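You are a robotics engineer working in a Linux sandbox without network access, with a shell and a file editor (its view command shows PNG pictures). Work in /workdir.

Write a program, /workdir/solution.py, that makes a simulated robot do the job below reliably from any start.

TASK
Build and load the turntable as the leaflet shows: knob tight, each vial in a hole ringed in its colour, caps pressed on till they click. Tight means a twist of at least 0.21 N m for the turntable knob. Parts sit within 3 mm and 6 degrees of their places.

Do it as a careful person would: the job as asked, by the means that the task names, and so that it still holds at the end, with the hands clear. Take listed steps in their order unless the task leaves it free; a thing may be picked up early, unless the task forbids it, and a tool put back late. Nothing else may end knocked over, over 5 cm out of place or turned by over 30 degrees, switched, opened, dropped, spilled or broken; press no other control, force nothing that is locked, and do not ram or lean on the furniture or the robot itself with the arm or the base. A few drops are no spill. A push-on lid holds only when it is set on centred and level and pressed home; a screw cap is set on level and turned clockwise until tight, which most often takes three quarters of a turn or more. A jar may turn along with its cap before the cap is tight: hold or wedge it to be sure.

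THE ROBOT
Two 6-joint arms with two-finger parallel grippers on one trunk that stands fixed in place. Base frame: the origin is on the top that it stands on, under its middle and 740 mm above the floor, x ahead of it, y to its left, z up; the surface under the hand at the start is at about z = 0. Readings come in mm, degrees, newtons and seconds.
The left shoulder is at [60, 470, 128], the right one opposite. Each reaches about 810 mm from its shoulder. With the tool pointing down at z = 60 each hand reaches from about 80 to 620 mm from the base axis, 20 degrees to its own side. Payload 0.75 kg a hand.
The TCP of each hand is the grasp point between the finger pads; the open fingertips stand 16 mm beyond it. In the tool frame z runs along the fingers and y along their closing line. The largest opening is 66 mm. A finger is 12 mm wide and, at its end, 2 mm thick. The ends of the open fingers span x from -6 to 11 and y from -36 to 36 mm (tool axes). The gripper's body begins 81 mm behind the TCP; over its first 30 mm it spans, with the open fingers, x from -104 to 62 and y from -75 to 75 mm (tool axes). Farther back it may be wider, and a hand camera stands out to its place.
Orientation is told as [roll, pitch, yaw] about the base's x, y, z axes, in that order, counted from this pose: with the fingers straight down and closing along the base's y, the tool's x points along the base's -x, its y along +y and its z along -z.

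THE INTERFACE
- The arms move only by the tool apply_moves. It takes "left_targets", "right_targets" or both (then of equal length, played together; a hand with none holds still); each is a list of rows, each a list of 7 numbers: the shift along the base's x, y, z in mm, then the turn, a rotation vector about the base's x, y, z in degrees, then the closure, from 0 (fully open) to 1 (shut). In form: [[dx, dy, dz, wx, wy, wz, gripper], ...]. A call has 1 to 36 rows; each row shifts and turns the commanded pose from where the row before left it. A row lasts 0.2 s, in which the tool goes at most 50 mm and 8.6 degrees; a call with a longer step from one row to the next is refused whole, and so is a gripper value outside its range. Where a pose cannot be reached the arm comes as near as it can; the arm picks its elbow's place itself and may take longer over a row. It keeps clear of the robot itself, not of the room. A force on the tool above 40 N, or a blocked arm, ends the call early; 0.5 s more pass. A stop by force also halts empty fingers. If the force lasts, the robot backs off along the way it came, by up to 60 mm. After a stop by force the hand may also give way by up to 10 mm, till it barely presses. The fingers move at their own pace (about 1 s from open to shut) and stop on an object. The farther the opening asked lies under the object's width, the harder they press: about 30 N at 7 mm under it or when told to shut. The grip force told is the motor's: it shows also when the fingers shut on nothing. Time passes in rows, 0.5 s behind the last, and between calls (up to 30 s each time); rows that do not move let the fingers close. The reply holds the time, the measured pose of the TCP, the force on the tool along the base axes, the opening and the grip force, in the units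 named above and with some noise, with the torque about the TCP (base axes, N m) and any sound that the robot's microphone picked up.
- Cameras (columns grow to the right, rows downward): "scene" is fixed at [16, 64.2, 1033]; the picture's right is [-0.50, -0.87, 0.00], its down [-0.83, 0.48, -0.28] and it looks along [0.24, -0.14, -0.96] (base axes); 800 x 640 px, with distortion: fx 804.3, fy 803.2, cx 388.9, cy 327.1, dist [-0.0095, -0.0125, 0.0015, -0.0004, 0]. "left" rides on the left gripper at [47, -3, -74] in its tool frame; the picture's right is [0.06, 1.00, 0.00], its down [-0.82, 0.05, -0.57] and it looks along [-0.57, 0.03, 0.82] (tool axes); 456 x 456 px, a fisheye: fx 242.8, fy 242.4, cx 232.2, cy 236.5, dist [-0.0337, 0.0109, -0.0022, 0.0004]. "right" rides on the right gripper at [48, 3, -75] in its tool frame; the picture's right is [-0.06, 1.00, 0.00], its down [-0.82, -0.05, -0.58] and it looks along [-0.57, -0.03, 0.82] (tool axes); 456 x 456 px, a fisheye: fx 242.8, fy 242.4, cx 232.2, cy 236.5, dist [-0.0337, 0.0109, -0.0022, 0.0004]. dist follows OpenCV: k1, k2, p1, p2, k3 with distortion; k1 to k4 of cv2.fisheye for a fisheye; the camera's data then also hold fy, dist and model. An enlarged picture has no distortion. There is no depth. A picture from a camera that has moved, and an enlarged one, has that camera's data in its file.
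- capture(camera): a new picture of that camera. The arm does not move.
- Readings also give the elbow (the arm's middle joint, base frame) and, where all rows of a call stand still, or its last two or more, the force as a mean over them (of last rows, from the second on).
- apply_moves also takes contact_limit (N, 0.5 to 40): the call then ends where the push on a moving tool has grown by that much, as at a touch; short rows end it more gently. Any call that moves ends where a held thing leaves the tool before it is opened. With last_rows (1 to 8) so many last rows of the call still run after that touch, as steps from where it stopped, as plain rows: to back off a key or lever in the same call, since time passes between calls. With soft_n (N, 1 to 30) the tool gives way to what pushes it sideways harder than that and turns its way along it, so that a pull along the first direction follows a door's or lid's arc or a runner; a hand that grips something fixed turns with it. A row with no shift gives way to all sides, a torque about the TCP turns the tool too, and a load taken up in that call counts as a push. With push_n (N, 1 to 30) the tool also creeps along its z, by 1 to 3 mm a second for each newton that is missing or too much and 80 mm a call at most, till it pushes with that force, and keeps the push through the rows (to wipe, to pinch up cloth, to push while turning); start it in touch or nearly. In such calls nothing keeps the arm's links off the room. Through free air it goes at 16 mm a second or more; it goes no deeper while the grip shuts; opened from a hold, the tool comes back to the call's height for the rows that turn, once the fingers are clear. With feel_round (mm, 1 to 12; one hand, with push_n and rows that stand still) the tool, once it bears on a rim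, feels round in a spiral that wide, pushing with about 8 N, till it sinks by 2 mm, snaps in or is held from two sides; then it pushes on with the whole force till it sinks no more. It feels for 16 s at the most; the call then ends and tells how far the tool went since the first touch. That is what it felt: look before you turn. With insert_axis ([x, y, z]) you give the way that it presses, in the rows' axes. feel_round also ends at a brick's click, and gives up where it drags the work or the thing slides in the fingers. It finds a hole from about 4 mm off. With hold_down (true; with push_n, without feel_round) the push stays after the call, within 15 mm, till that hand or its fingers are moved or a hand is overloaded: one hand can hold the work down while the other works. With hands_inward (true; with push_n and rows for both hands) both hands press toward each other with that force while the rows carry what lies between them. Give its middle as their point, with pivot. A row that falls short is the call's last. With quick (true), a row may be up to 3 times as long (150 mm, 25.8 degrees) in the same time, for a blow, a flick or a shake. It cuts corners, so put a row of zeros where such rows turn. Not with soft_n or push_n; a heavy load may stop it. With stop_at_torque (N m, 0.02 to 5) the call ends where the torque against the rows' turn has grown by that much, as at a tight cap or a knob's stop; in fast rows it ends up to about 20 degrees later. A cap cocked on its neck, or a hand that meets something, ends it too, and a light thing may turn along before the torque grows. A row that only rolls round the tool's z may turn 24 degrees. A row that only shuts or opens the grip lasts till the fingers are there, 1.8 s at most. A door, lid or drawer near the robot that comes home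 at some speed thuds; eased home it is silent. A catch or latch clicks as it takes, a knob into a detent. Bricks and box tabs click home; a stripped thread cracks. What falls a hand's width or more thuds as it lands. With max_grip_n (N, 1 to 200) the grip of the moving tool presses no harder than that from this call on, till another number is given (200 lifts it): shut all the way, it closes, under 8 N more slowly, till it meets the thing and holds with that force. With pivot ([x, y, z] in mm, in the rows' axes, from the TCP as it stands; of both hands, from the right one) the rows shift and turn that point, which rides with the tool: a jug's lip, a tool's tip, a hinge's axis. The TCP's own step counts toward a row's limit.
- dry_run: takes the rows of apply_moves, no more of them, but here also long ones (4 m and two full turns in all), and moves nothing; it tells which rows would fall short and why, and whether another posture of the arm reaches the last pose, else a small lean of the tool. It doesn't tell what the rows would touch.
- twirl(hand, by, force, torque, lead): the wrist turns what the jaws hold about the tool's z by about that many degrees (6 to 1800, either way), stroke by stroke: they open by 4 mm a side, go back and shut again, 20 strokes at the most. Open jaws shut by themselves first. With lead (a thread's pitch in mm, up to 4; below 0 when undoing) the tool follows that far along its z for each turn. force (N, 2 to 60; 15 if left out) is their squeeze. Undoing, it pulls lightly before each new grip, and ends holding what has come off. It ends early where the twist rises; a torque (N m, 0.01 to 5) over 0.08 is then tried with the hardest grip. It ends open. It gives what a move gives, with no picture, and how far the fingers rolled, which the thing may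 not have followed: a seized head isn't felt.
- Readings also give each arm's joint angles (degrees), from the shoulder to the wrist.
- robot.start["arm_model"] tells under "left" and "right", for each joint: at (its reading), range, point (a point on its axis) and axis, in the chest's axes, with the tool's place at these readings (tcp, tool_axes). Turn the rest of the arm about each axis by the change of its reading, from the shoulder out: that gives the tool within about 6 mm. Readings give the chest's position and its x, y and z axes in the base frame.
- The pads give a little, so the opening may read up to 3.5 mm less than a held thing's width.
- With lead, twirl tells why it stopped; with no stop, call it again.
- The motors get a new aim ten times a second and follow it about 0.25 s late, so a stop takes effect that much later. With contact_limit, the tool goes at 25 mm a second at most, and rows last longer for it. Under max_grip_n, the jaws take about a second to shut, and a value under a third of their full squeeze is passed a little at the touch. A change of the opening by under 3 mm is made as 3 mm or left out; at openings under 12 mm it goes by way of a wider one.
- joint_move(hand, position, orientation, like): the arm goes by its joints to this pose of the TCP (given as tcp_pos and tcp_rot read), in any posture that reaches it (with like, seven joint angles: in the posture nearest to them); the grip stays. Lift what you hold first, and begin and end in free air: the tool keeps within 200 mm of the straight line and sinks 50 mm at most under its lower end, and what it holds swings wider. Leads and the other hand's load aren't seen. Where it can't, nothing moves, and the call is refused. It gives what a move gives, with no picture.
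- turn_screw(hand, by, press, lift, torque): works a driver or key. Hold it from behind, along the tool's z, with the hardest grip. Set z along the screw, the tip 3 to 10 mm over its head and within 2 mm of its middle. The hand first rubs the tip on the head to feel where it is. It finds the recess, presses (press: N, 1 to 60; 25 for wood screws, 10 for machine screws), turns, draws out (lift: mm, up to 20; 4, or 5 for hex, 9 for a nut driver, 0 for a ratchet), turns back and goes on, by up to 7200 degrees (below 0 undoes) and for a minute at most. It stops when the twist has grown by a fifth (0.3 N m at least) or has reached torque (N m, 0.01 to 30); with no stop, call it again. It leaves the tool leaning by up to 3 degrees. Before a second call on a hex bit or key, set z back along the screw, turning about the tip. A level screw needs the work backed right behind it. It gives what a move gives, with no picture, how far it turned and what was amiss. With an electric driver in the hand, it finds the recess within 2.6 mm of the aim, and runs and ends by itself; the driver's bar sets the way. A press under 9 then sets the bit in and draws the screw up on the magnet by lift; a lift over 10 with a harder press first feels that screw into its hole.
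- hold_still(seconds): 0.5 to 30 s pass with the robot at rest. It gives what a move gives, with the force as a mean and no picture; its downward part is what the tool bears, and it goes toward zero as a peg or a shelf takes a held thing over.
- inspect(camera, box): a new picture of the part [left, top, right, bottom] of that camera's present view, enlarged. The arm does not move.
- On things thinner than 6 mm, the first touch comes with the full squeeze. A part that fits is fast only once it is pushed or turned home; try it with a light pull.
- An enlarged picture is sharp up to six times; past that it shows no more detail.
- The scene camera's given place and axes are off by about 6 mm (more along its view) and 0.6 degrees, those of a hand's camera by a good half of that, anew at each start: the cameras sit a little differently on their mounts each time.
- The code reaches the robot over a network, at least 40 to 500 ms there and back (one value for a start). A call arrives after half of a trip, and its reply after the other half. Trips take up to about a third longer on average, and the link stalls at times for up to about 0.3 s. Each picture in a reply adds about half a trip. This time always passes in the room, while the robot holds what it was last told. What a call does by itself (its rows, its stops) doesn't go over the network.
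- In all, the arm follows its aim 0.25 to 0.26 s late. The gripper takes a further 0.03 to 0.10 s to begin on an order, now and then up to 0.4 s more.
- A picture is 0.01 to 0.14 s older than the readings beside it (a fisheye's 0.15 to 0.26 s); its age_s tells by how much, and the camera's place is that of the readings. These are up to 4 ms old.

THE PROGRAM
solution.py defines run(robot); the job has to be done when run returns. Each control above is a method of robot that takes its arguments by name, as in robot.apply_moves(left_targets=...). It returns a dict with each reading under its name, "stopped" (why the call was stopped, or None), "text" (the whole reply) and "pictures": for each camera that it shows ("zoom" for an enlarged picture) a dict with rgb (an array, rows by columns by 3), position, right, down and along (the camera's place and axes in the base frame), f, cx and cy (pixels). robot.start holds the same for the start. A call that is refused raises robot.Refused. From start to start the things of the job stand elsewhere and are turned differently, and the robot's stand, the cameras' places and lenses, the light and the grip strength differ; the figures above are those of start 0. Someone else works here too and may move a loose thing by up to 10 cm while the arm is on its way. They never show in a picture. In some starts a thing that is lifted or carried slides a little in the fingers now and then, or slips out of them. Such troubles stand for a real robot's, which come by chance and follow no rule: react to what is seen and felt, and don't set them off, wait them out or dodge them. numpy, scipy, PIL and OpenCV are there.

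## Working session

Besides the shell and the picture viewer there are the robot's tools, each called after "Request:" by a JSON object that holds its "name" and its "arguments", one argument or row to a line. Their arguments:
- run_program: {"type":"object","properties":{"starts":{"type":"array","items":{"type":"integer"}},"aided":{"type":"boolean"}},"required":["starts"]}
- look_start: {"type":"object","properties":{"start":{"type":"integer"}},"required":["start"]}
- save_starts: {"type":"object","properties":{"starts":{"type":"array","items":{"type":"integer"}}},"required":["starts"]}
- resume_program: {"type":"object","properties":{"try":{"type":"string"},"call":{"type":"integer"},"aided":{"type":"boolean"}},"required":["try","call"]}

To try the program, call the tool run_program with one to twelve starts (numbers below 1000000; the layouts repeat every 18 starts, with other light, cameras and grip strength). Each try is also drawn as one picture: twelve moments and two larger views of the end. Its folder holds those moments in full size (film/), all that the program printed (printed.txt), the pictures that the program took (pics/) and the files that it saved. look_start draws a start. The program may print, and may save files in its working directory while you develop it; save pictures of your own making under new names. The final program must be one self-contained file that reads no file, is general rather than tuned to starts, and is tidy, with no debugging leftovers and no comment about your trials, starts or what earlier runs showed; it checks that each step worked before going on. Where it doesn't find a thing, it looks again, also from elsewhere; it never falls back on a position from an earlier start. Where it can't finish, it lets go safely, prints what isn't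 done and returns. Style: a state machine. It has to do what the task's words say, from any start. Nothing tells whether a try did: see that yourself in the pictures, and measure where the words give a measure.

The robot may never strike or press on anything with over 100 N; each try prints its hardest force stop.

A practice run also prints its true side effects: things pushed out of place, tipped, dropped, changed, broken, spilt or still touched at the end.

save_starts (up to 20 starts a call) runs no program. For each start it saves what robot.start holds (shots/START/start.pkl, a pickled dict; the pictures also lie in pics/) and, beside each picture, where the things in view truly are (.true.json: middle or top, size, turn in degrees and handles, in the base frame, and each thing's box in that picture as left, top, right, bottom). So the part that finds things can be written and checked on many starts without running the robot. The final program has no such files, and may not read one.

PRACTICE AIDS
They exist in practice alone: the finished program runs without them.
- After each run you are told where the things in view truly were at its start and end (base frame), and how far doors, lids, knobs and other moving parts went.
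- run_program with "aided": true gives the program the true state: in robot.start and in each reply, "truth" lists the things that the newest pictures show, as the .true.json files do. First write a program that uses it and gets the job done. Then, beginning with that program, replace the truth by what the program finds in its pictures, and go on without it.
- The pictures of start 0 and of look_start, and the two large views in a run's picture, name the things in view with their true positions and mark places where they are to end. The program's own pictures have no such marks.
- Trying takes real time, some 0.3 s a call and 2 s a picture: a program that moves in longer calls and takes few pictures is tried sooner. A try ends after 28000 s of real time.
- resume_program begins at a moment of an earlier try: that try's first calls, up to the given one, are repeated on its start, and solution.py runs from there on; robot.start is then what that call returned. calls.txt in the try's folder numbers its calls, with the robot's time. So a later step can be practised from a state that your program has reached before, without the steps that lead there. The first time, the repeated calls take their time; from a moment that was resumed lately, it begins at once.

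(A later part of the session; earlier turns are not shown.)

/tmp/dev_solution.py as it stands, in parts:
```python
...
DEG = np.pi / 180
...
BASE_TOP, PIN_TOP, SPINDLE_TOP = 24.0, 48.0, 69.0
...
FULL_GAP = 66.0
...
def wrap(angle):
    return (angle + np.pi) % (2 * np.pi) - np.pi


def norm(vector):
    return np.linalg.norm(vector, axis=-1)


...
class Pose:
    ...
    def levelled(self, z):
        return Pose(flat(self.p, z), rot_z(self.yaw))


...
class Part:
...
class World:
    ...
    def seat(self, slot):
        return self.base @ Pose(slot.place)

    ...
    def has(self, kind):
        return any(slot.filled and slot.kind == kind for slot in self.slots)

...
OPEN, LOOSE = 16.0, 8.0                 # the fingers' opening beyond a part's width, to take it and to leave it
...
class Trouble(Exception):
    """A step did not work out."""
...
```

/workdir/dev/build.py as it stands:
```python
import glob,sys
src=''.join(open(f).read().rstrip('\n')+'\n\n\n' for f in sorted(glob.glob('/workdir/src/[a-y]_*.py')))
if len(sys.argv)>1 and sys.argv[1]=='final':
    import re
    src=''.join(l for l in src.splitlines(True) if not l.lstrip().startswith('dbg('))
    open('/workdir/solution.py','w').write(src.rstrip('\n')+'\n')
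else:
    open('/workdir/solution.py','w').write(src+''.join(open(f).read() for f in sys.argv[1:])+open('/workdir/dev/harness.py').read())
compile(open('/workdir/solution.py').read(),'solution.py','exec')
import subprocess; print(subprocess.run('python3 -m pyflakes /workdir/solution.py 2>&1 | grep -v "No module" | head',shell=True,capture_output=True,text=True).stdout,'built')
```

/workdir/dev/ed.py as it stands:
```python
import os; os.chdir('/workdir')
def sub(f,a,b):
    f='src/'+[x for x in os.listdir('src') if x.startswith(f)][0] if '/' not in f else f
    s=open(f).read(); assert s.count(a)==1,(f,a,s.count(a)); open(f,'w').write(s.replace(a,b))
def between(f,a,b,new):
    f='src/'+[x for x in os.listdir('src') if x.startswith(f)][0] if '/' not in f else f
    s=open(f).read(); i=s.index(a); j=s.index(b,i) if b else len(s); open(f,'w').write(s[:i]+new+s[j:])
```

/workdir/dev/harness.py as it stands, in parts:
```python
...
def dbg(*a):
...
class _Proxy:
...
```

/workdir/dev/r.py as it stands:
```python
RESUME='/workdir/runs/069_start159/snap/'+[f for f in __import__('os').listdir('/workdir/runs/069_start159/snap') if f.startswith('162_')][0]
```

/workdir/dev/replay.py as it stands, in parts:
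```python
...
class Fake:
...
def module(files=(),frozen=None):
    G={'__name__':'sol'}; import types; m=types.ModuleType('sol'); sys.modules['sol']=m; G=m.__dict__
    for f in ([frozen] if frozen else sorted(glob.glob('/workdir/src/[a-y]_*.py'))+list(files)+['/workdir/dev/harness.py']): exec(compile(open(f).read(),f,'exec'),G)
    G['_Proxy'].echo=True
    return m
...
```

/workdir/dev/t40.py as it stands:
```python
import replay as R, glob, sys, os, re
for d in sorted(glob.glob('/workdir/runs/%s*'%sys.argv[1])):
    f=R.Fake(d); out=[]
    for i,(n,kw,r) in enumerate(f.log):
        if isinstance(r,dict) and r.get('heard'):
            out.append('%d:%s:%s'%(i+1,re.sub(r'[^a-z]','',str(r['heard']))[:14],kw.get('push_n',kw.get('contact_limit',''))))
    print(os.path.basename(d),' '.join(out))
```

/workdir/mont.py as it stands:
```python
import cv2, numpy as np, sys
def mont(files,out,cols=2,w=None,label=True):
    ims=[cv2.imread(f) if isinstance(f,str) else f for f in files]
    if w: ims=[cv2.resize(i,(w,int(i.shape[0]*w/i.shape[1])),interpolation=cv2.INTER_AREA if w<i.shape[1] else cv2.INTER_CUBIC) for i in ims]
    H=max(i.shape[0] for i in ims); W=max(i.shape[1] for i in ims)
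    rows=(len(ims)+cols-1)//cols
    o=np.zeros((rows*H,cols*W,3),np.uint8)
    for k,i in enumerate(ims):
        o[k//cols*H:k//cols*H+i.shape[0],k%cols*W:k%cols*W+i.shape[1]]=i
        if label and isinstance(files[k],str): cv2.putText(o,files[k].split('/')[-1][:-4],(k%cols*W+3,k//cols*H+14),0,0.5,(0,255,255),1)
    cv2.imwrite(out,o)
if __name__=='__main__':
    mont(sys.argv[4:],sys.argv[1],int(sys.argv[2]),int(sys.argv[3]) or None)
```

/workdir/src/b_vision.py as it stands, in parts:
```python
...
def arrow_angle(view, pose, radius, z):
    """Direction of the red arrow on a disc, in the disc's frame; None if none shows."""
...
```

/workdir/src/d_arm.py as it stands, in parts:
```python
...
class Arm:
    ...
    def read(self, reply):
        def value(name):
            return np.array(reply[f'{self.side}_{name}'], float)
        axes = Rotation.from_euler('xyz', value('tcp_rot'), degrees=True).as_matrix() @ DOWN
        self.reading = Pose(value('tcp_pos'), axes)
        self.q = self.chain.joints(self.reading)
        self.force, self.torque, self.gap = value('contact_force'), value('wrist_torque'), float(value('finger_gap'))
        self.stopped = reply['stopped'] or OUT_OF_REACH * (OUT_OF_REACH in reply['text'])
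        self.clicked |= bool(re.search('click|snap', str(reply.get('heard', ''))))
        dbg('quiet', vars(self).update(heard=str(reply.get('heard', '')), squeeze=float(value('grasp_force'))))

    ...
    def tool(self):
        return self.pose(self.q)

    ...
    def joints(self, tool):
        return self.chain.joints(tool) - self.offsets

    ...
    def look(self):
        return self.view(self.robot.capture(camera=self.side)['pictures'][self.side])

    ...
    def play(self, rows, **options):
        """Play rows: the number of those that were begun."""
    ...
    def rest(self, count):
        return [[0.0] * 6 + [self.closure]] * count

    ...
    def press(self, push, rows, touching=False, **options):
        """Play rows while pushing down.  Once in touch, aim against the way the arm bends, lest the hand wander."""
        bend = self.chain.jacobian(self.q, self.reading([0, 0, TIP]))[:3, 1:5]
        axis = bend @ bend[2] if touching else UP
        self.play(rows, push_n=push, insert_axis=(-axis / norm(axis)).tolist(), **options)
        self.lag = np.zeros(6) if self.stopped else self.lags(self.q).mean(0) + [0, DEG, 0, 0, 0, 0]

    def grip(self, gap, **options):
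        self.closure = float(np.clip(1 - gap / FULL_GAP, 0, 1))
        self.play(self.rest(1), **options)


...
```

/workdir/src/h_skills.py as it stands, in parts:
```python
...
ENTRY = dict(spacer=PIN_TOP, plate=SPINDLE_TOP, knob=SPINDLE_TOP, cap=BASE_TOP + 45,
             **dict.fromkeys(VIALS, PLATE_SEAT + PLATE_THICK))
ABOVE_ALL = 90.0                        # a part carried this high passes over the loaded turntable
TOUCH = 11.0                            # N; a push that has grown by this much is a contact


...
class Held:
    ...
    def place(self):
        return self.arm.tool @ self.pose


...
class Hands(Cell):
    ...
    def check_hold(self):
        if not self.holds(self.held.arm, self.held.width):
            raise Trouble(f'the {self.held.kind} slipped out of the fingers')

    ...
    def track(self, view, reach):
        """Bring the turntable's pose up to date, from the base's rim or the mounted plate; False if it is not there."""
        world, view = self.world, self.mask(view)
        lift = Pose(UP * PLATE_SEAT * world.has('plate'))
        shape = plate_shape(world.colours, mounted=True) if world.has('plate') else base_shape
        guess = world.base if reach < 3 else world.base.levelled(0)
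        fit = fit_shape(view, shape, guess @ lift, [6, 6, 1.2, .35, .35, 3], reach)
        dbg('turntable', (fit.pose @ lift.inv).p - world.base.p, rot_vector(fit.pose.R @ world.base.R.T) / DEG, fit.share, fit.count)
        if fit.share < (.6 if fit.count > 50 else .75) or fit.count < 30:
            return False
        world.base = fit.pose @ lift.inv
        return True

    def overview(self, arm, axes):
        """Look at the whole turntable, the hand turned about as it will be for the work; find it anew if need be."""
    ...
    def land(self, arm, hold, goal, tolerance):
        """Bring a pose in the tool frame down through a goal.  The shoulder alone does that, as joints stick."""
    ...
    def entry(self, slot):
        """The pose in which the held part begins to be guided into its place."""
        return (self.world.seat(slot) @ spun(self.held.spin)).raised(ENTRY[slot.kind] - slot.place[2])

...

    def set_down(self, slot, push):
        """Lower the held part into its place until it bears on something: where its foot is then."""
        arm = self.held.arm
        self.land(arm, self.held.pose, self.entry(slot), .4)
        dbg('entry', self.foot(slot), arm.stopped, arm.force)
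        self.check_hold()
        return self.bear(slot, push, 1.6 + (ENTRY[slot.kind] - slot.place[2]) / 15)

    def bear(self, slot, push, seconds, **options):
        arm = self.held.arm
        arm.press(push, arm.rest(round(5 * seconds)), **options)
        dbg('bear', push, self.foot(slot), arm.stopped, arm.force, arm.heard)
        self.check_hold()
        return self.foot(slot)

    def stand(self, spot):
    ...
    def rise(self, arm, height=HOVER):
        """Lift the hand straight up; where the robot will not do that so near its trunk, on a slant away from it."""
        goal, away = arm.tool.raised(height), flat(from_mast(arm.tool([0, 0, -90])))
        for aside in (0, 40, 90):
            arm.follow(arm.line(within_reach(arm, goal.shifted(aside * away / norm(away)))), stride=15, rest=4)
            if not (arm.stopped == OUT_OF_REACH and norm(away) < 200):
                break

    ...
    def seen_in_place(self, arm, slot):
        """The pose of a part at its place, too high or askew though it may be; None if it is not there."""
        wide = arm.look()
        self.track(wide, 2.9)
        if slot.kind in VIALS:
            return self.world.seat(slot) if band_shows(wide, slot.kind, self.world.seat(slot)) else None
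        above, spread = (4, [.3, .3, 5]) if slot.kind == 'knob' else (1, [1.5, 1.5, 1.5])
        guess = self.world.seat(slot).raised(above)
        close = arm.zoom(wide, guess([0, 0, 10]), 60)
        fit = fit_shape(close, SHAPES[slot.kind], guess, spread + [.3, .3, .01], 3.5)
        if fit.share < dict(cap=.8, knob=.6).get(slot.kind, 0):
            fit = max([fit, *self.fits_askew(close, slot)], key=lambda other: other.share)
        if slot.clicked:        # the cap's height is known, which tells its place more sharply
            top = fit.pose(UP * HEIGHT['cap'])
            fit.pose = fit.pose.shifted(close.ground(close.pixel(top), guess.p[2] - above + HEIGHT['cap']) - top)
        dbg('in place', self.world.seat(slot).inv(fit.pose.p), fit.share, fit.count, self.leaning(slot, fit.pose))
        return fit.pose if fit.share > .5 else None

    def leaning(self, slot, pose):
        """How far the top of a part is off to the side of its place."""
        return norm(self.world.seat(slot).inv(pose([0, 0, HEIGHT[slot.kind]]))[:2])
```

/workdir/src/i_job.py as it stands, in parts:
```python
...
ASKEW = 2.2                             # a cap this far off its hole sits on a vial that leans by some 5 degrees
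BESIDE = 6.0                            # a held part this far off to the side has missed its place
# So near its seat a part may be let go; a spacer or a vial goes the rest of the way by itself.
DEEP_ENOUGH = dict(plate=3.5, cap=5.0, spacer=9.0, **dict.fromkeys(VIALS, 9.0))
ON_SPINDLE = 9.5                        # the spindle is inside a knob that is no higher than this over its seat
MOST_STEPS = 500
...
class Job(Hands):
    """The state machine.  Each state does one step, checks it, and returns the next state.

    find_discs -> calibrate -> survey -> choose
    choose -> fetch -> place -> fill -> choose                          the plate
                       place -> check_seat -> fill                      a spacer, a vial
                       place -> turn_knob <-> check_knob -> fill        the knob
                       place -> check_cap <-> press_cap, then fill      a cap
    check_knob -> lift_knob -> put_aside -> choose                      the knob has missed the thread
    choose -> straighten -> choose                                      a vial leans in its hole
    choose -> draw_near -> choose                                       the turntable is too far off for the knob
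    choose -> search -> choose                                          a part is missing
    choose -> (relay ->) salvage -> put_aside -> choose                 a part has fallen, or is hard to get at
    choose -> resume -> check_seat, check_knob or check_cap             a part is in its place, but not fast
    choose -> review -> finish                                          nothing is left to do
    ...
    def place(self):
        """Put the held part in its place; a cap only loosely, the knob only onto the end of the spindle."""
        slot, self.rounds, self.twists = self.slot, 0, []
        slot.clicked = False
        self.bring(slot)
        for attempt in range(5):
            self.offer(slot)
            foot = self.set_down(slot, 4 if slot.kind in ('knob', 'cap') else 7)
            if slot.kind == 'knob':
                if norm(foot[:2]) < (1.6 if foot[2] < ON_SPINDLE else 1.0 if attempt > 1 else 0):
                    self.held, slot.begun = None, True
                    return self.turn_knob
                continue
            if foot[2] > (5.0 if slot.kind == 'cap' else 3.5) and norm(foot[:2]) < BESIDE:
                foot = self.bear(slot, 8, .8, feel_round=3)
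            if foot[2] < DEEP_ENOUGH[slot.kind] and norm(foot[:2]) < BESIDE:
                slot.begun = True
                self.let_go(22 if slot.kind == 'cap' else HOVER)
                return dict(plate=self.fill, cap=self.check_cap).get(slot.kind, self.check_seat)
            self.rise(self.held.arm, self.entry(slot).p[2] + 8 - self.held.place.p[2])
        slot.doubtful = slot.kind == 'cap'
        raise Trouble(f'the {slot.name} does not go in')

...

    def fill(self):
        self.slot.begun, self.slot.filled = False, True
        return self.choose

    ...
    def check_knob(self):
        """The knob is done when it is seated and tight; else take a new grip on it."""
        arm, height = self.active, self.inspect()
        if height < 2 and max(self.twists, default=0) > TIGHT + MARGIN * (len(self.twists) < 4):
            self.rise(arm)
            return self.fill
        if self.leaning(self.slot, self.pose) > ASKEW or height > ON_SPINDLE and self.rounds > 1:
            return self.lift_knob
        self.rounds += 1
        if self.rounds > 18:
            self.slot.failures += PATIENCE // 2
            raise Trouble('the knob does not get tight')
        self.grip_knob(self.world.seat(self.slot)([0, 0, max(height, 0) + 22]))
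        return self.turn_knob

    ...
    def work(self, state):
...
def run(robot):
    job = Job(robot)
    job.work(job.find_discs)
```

```bash
cd /workdir/dev; sed -n 367,378p ../src/b_vision.py; cat > /tmp/e.py <<'E'
from ed import *
sub('d_arm',"""        self.q = self.chain.joints(self.reading)
""","""        self.q = self.chain.joints(self.reading)
        self.here = dict(position=value('tcp_pos').tolist(), orientation=value('tcp_rot').tolist(),
                         like=value('joint angles').tolist())
""")
sub('d_arm',"""    def grip(self, gap, **options):
        self.closure = float(np.clip(1 - gap / FULL_GAP, 0, 1))
        self.play(self.rest(1), **options)
""","""    def seek(self, push):
        \"\"\"Feel round for a way down.  Where that runs out of time, it leaves the aim astray: set the aim anew.\"\"\"
        self.press(push, self.rest(4), feel_round=3)
        if not self.stopped:
            self.read(self.robot.joint_move(hand=self.side, **self.here))
            self.lag = np.zeros(6)

    def grip(self, gap):
        self.closure = float(np.clip(1 - gap / FULL_GAP, 0, 1))
        self.play(self.rest(1))
""")
sub('h_skills',"""    def set_down(self, slot, push):
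        \"\"\"Lower the held part into its place until it bears on something: where its foot is then.\"\"\"
        arm = self.held.arm
        self.land(arm, self.held.pose, self.entry(slot), .4)
        dbg('entry', self.foot(slot), arm.stopped, arm.force)
        self.check_hold()
        return self.bear(slot, push, 1.6 + (ENTRY[slot.kind] - slot.place[2]) / 15)

    def bear(self, slot, push, seconds, **options):
        arm = self.held.arm
        arm.press(push, arm.rest(round(5 * seconds)), **options)
        dbg('bear', push, self.foot(slot), arm.stopped, arm.force, arm.heard)
        self.check_hold()
        return self.foot(slot)
""","""    def hangs(self, slot):
        \"\"\"Whether the held part is over its place, but not down in it.\"\"\"
        self.check_hold()
        foot = self.foot(slot)
        dbg('bear', foot, self.held.arm.stopped, self.held.arm.force, self.held.arm.heard)
        return slot.kind != 'knob' and foot[2] > (5.0 if slot.kind == 'cap' else 3.5) and norm(foot[:2]) < BESIDE

    def set_down(self, slot):
        \"\"\"Lower the held part into its place, and feel round for that if need be: where its foot is then.\"\"\"
        arm, depth = self.held.arm, ENTRY[slot.kind] - slot.place[2]
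        self.land(arm, self.held.pose, self.entry(slot), .4)
        dbg('entry', self.foot(slot), arm.stopped, arm.force)
        self.check_hold()
        arm.press(4 if slot.kind in ('knob', 'cap') else 7, arm.rest(round(8 + depth / 3)))
        if self.hangs(slot):
            arm.press(8, arm.rest(12))
            if self.hangs(slot):
                arm.seek(8)
                dbg('sought', self.foot(slot), arm.stopped, arm.force, arm.heard)
        self.check_hold()
        return self.foot(slot)
""")
sub('h_skills',"""TOUCH = 11.0                            # N; a push that has grown by this much is a contact
""","""BESIDE = 6.0                            # a held part this far off to the side has missed its place
TOUCH = 11.0                            # N; a push that has grown by this much is a contact
""")
sub('i_job',"""BESIDE = 6.0                            # a held part this far off to the side has missed its place
""","")
sub('i_job',"foot = self.set_down(slot, 4 if slot.kind in ('knob', 'cap') else 7)","foot = self.set_down(slot)")
sub('i_job',"""            if foot[2] > (5.0 if slot.kind == 'cap' else 3.5) and norm(foot[:2]) < BESIDE:
                foot = self.bear(slot, 8, .8, feel_round=3)
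""","")
sub('i_job',"dict(plate=self.fill, cap=self.check_cap)","dict(plate=self.check_plate, cap=self.check_cap)")
sub('i_job',"""    def fill(self):
""","""    def check_plate(self):
        \"\"\"The plate is done if it is seen down on the spacers; if it is not, it counts as a loose part again.\"\"\"
        world, slot, arm = self.world, self.slot, self.active
        self.fill()
        if not self.track(arm.look(), 5):
            self.overview(arm, arm.tool.R)
        if world.base.p[2] > PERCHED:
            world.parts.append(Part('plate', world.seat(slot)))
            world.base, slot.filled = world.base.levelled(0), False
            raise Trouble('the plate is not down on the spacers')
        return self.choose

    def fill(self):
""")
sub('i_job',"""ON_SPINDLE = 9.5 ""","""PERCHED = 5.0                           # a plate this high over its seat rests on the pins' ends
ON_SPINDLE = 9.5 """)
sub('i_job',"""    choose -> fetch -> place -> fill -> choose                          the plate
                       place -> check_seat -> fill                      a spacer, a vial
""","""    choose -> fetch -> place -> check_seat -> fill -> choose            a spacer, a vial
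                       place -> check_plate -> choose                   the plate
""")
sub('i_job',"""        if self.leaning(self.slot, self.pose) > ASKEW or height > ON_SPINDLE and self.rounds > 1:""",
"""        if height > ON_SPINDLE and (self.leaning(self.slot, self.pose) > ASKEW or self.rounds > 1):""")
sub('h_skills',"""        self.track(wide, 2.9)
""","""        if not any(self.track(wide, reach) for reach in (2.9, 9)):
            raise Trouble('the turntable is not where it was')
""")
sub('h_skills',"""        if fit.share < (.6 if fit.count > 50 else .75) or fit.count < 30:
            return False
""","""        turned = not world.has('plate') and abs(wrap(arrow_angle(view, fit.pose, 75, BASE_TOP) or 0)) > 6 * DEG
        dbg('TURNED' if turned else 'quiet', wrap(arrow_angle(view, fit.pose, 75, BASE_TOP) or 0) / DEG)
        if turned or fit.share < (.6 if fit.count > 50 else .75) or fit.count < 30:
            return False
""")
E
PYTHONPATH=. python3 /tmp/e.py; grep -n "\.grip(.*,\|\.bear(" ../src/*.py; cd ..; python3 dev/build.py
```

```text
def arrow_angle(view, pose, radius, z):
    """Direction of the red arrow on a disc, in the disc's frame; None if none shows."""
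    angles = around(360)
    points = pose(polar(radius + np.array([[-1.5], [0], [1.5]]), angles, z))
    red = (has_colour(view.sample(view.pixel(points)), 'red', .3) & view.shows(points)).sum(0)
    near = sum(np.roll(red, k) for k in range(-5, 6))
    if near.max() < 6:
        return None
    peak = angles[near.argmax()]
    offsets = wrap(angles - peak)
    return peak + np.average(offsets, weights=red * (np.abs(offsets) < 12 * DEG))

../src/i_job.py:389:            arm.grip(min(FULL_GAP, arm.gap + 12))
 built
```

```bash
cd /workdir/dev; cat > t76.py <<'E'
import replay,glob,numpy as np,sys,os
from multiprocessing import Pool
def one(d):
    m=replay.module(); out=[]
    def dbg(*a):
        if a[0] in('TURNED','quiet') and isinstance(a[1],float): out.append(round(a[1],1))
        if a[0]=='==' and a[1]=='knob': raise replay.Done
    f=replay.Fake(d); m._Proxy.log.clear(); m.dbg=dbg
    try: m.run(f)
    except replay.Done: pass
    return d[14:],out
if __name__=='__main__':
    with Pool(4) as p:
        for r in p.imap(one,sorted(glob.glob('/workdir/runs/069_*'))): print(*r)
E
nproc; timeout 550 python3 t76.py 2>&1 | grep -v "^calls"
```

```text
2
DIVERGED at 169 capture apply_moves
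DIVERGED at 166 capture apply_moves
DIVERGED at 159 capture apply_moves
DIVERGED at 171 capture apply_moves
DIVERGED at 173 capture apply_moves
DIVERGED at 174 capture apply_moves
DIVERGED at 179 capture apply_moves
DIVERGED at 167 capture apply_moves
DIVERGED at 165 capture apply_moves
069_start157 [np.float64(-0.2), np.float64(0.0), np.float64(0.3), np.float64(0.3), np.float64(0.0), 0.0, 0.0, np.float64(0.2), np.float64(-0.2), np.float64(0.2), np.float64(0.0)]
069_start158 [np.float64(0.1), np.float64(-0.3), np.float64(-0.3), np.float64(-0.3), np.float64(-0.3), 0.0, 0.0, np.float64(0.0), np.float64(0.0), np.float64(0.0), np.float64(0.3)]
069_start159 [np.float64(0.0), np.float64(0.0), np.float64(-0.3), np.float64(0.1), np.float64(0.2), 0.0, 0.0, 0.0, np.float64(0.0), np.float64(0.0), np.float64(0.0), np.float64(0.0), np.float64(0.0)]
069_start160 [np.float64(0.0), np.float64(-0.2), np.float64(-0.3), np.float64(-0.2), np.float64(-0.2), 0.0, 0.0, np.float64(0.2), np.float64(0.2), np.float64(0.3), np.float64(0.5), np.float64(0.0)]
069_start161 [np.float64(0.0), np.float64(-0.3), np.float64(-0.3), np.float64(-0.3), 0.0, 0.0, 0.0, np.float64(0.3), np.float64(-0.3), np.float64(-0.3), np.float64(-0.1)]
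069_start162 [np.float64(0.0), np.float64(-0.2), np.float64(-0.4), np.float64(-0.2), np.float64(0.2), 0.0, 0.0, 0.0, np.float64(0.3), np.float64(-0.3), np.float64(0.3), np.float64(0.0)]
069_start163 [np.float64(0.2), np.float64(-0.3), np.float64(-0.3), np.float64(-0.2), np.float64(0.4), np.float64(0.0), np.float64(0.0), np.float64(0.0), np.float64(0.0), np.float64(-0.2), np.float64(0.0), np.float64(-0.4), np.float64(0.2)]
069_start164 [np.float64(0.0), np.float64(0.2), np.float64(-0.2), np.float64(-0.2), np.float64(0.0), np.float64(0.8), np.float64(-0.4), np.float64(0.2), np.float64(0.2), np.float64(0.0), np.float64(0.0), np.float64(0.0)]
069_start165 [np.float64(0.0), np.float64(-0.1), np.float64(-0.3), np.float64(-0.3), np.float64(0.0), 0.0, 0.0, np.float64(0.0), np.float64(0.5), np.float64(0.3), np.float64(0.2)]
069_start166 [np.float64(0.2), np.float64(0.1), np.float64(-0.3), np.float64(-0.3), np.float64(0.0), np.float64(0.0), np.float64(0.0), np.float64(0.3), np.float64(0.0), np.float64(-0.3), np.float64(0.0)]
069_start167 [np.float64(-0.5), np.float64(-0.5), np.float64(-0.5), np.float64(0.5), np.float64(0.5), np.float64(0.8), 0.0, 0.0, 0.0, np.float64(0.5), np.float64(0.4), np.float64(0.5), np.float64(0.5)]
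069_start168 [np.float64(0.0), 0.0, 0.0, np.float64(0.3), np.float64(-0.1), np.float64(-0.3), np.float64(-0.3), np.float64(0.0), np.float64(0.2), np.float64(0.2), np.float64(0.3), np.float64(0.3), np.float64(0.3), np.float64(0.3), np.float64(-0.3)]
```

```bash
cd /workdir; ls runs/069_start159/snap | grep "^17\|^18"; echo "RESUME='/workdir/runs/069_start159/snap/179_fill.pkl'" > dev/r.py; cat dev/x1.py; cat > dev/x2.py <<'E'
def resumed(job,name):
    job.review=job.finish
    for s in job.world.slots:
        if s.kind not in('spacer','plate','knob'): s.failures=99
    job.work(job.check_plate)
E
python3 dev/build.py dev/r.py dev/x2.py
```

```text
179_choose.pkl
179_fetch.pkl
179_fill.pkl
187_place.pkl
def resumed(job,name):
    slot=job.slot; nxt=job.world.next_slot
    job.world.__class__.next_slot=lambda w: None if slot.filled else nxt()
    job.work(getattr(job,name))
 built
```

Request:
{"name": "resume_program", "arguments": {
  "try": "runs/069_start159",
  "call": 179
}}

```text
start 159: the program ran to its end; ended at 766 s after 158 calls; force stops 0; side effects: none; picture: runs/072_start159/film.png
truly, at the start (base frame, mm): turntable base middle [316.0, -167.0, 35.0], turned 178.0 degrees; brass spacer middle [50.0, -119.0, 8.0], turned 76.0 degrees; brass spacer middle [137.0, 56.0, 8.0], turned -8.0 degrees; brass spacer middle [112.0, 213.0, 8.0], turned -125.0 degrees; hole plate middle [344.0, 53.0, 9.0], turned -21.0 degrees; blue banded vial middle [466.0, -365.0, 23.0], turned 23.0 degrees; orange banded vial middle [444.0, -461.0, 23.0], turned -14.0 degrees; green banded vial middle [92.0, -283.0, 23.0], turned -111.0 degrees; orange banded vial middle [205.0, -409.0, 23.0], turned -105.0 degrees; green banded vial middle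 [158.0, -51.0, 23.0], turned -24.0 degrees; blue banded vial middle [219.0, -479.0, 23.0], turned 43.0 degrees; turntable knob middle [174.0, -149.0, 8.0], turned -135.0 degrees; snap cap middle [182.0, 42.0, 6.0], turned -95.0 degrees; snap cap middle [129.0, -229.0, 6.0], turned 114.0 degrees; snap cap middle [265.0, -409.0, 6.0], turned 3.0 degrees; snap cap middle [515.0, -369.0, 6.0], turned -75.0 degrees
truly, at the end (base frame, mm): turntable base middle [291.0, -107.0, 35.0], turned 177.0 degrees; brass spacer middle [260.0, -93.0, 32.0], turned 19.0 degrees; brass spacer middle [324.0, -97.0, 32.0], turned -176.0 degrees; hole plate middle [291.0, -107.0, 49.0], turned 177.0 degrees; blue banded vial middle [466.0, -365.0, 23.0], turned 23.0 degrees; orange banded vial middle [444.0, -461.0, 23.0], turned -14.0 degrees; green banded vial middle [92.0, -283.0, 23.0], turned -111.0 degrees; orange banded vial middle [205.0, -409.0, 23.0], turned -105.0 degrees; green banded vial middle [158.0, -51.0, 23.0], turned -24.0 degrees; blue banded vial middle [219.0, -479.0, 23.0], turned 43.0 degrees; turntable knob middle [291.0, -107.0, 66.0], turned -144.0 degrees; snap cap middle [182.0, 42.0, 6.0], turned -95.0 degrees; snap cap middle [129.0, -229.0, 6.0], turned 114.0 degrees; snap cap middle [265.0, -409.0, 6.0], turned 3.0 degrees; snap cap middle [515.0, -369.0, 6.0], turned -75.0 degrees; snap cap middle [272.0, -500.0, 6.0], turned 31.0 degrees
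check_plate: the plate is not down on the spacers
Not done: vial in hole 1, vial in hole 2, vial in hole 3, vial in hole 4, vial in hole 5, vial in hole 6, cap in hole 1, cap in hole 2, cap in hole 3, cap in hole 4, cap in hole 5, cap in hole 6
calls 158 real 170
```

```bash
cd /workdir; ls runs/069_start162/snap | grep "^3[6-9]"; echo "RESUME='/workdir/runs/069_start162/snap/'+[f for f in sorted(__import__('os').listdir('/workdir/runs/069_start162/snap')) if f.endswith('_place.pkl') and 365<int(f.split('_')[0])<390][-1]" > dev/r.py; cat > dev/x2.py <<'E'
def resumed(job,name):
    arm=job.held.arm; arm.read(job.robot.start); arm.closure=1.0
    def show(t): print(t,arm.reading.p,arm.force,arm.stopped)
    show('start')
    arm.read(job.robot.joint_move(hand=arm.side,**arm.here)); arm.lag=np.zeros(6); show('jm')
    held=job.held
    arm.grip(held.width+LOOSE); show('open')
    job.rise(arm,20); show('rise')
    job.rise(arm,40); show('rise')
E
python3 dev/build.py dev/r.py dev/x2.py
```

```text
366_check_seat.pkl
367_choose.pkl
367_fetch.pkl
367_fill.pkl
377_place.pkl
392_check_seat.pkl
393_choose.pkl
393_fetch.pkl
393_fill.pkl
 built
```

Request:
{"name": "resume_program", "arguments": {
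  "try": "runs/069_start162",
  "call": 390
}}

```text
start 162: the program ran to its end; ended at 909 s after 4 calls; force stops 0; side effects: none; picture: runs/073_start162/film.png
truly, at the start (base frame, mm): turntable base middle [352.0, -14.0, 35.0], turned -102.0 degrees; brass spacer middle [212.0, 227.0, 8.0], turned -121.0 degrees; brass spacer middle [219.0, 154.0, 8.0], turned -11.0 degrees; brass spacer middle [89.0, -3.0, 8.0], turned -9.0 degrees; hole plate middle [357.0, 211.0, 9.0], turned 168.0 degrees; blue banded vial middle [481.0, -348.0, 23.0], turned -125.0 degrees; orange banded vial middle [186.0, -111.0, 23.0], turned -65.0 degrees; green banded vial middle [99.0, -313.0, 23.0], turned 150.0 degrees; orange banded vial middle [187.0, -183.0, 23.0], turned 112.0 degrees; green banded vial middle [255.0, -219.0, 23.0], turned 102.0 degrees; blue banded vial middle [203.0, -375.0, 23.0], turned 137.0 degrees; turntable knob middle [211.0, 77.0, 8.0], turned 159.0 degrees; snap cap middle [224.0, -268.0, 6.0], turned -34.0 degrees; snap cap middle [143.0, -297.0, 6.0], turned -138.0 degrees; snap cap middle [322.0, -450.0, 6.0], turned -2.0 degrees; snap cap middle [63.0, -65.0, 6.0], turned -33.0 degrees
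truly, at the end (base frame, mm): turntable base middle [352.0, -14.0, 35.0], turned -102.0 degrees; brass spacer middle [385.0, -22.0, 32.0], turned -78.0 degrees; brass spacer middle [334.0, -42.0, 32.0], turned -22.0 degrees; hole plate middle [352.0, -14.0, 49.0], turned -103.0 degrees; blue banded vial middle [292.0, 1.0, 47.0], turned -75.0 degrees; orange banded vial middle [300.0, -46.0, 47.0], turned -77.0 degrees; green banded vial middle [99.0, -313.0, 23.0], turned 150.0 degrees; orange banded vial middle [385.0, -65.0, 47.0], turned 96.0 degrees; green banded vial middle [339.0, -74.0, 47.0], turned 104.0 degrees; blue banded vial middle [203.0, -375.0, 23.0], turned 137.0 degrees; turntable knob middle [352.0, -14.0, 66.0], turned 125.0 degrees; snap cap middle [224.0, -268.0, 6.0], turned -34.0 degrees; snap cap middle [143.0, -297.0, 6.0], turned -138.0 degrees; snap cap middle [322.0, -450.0, 6.0], turned -2.0 degrees; snap cap middle [63.0, -65.0, 6.0], turned -33.0 degrees; snap cap middle [197.0, 12.0, 6.0], turned -129.0 degrees
start [387.6 -69.5  62.8] [  0.0 -14.6  13.0] 
jm [388.1 -69.1  62.8] [ 1.3  2.2 11.7] 
open [387.9 -69.4  63.0] [-1.2 -2.5 -1.0] 
rise [387.8 -69.6  82.2] [ 1.4  0.0 -2.3] 
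rise [387.7 -70.0 120.9] [ 0.4  0.2 -2.2] 
calls 4 real 3
```

```bash
cd /workdir; rm -rf bak/src_v10; cp -r src bak/src_v10; python3 dev/build.py; cat dev/sum.sh
```

```text
 built
cd /workdir/dev
for d in ../runs/$1_*; do echo $(basename $d) "twist:" $(grep '] twist' $d/dbg.txt | awk '{print $3}' | sort -n | tail -1) "troubles:" $(grep -c TROUBLE $d/dbg.txt) "corners:" $(grep '] corner' $d/dbg.txt | grep -c None)/$(grep -c '] corner' $d/dbg.txt) $(grep -h '] found' $d/dbg.txt | cut -d' ' -f3- | tr -dc "0-9"); done
python3 t40.py $1 | awk '{s=0;o="";for(i=2;i<=NF;i++){if($i~/snap/)s++;else o=o" "$i};printf "%s:%d%s; ",$1,s,o}'; echo
```

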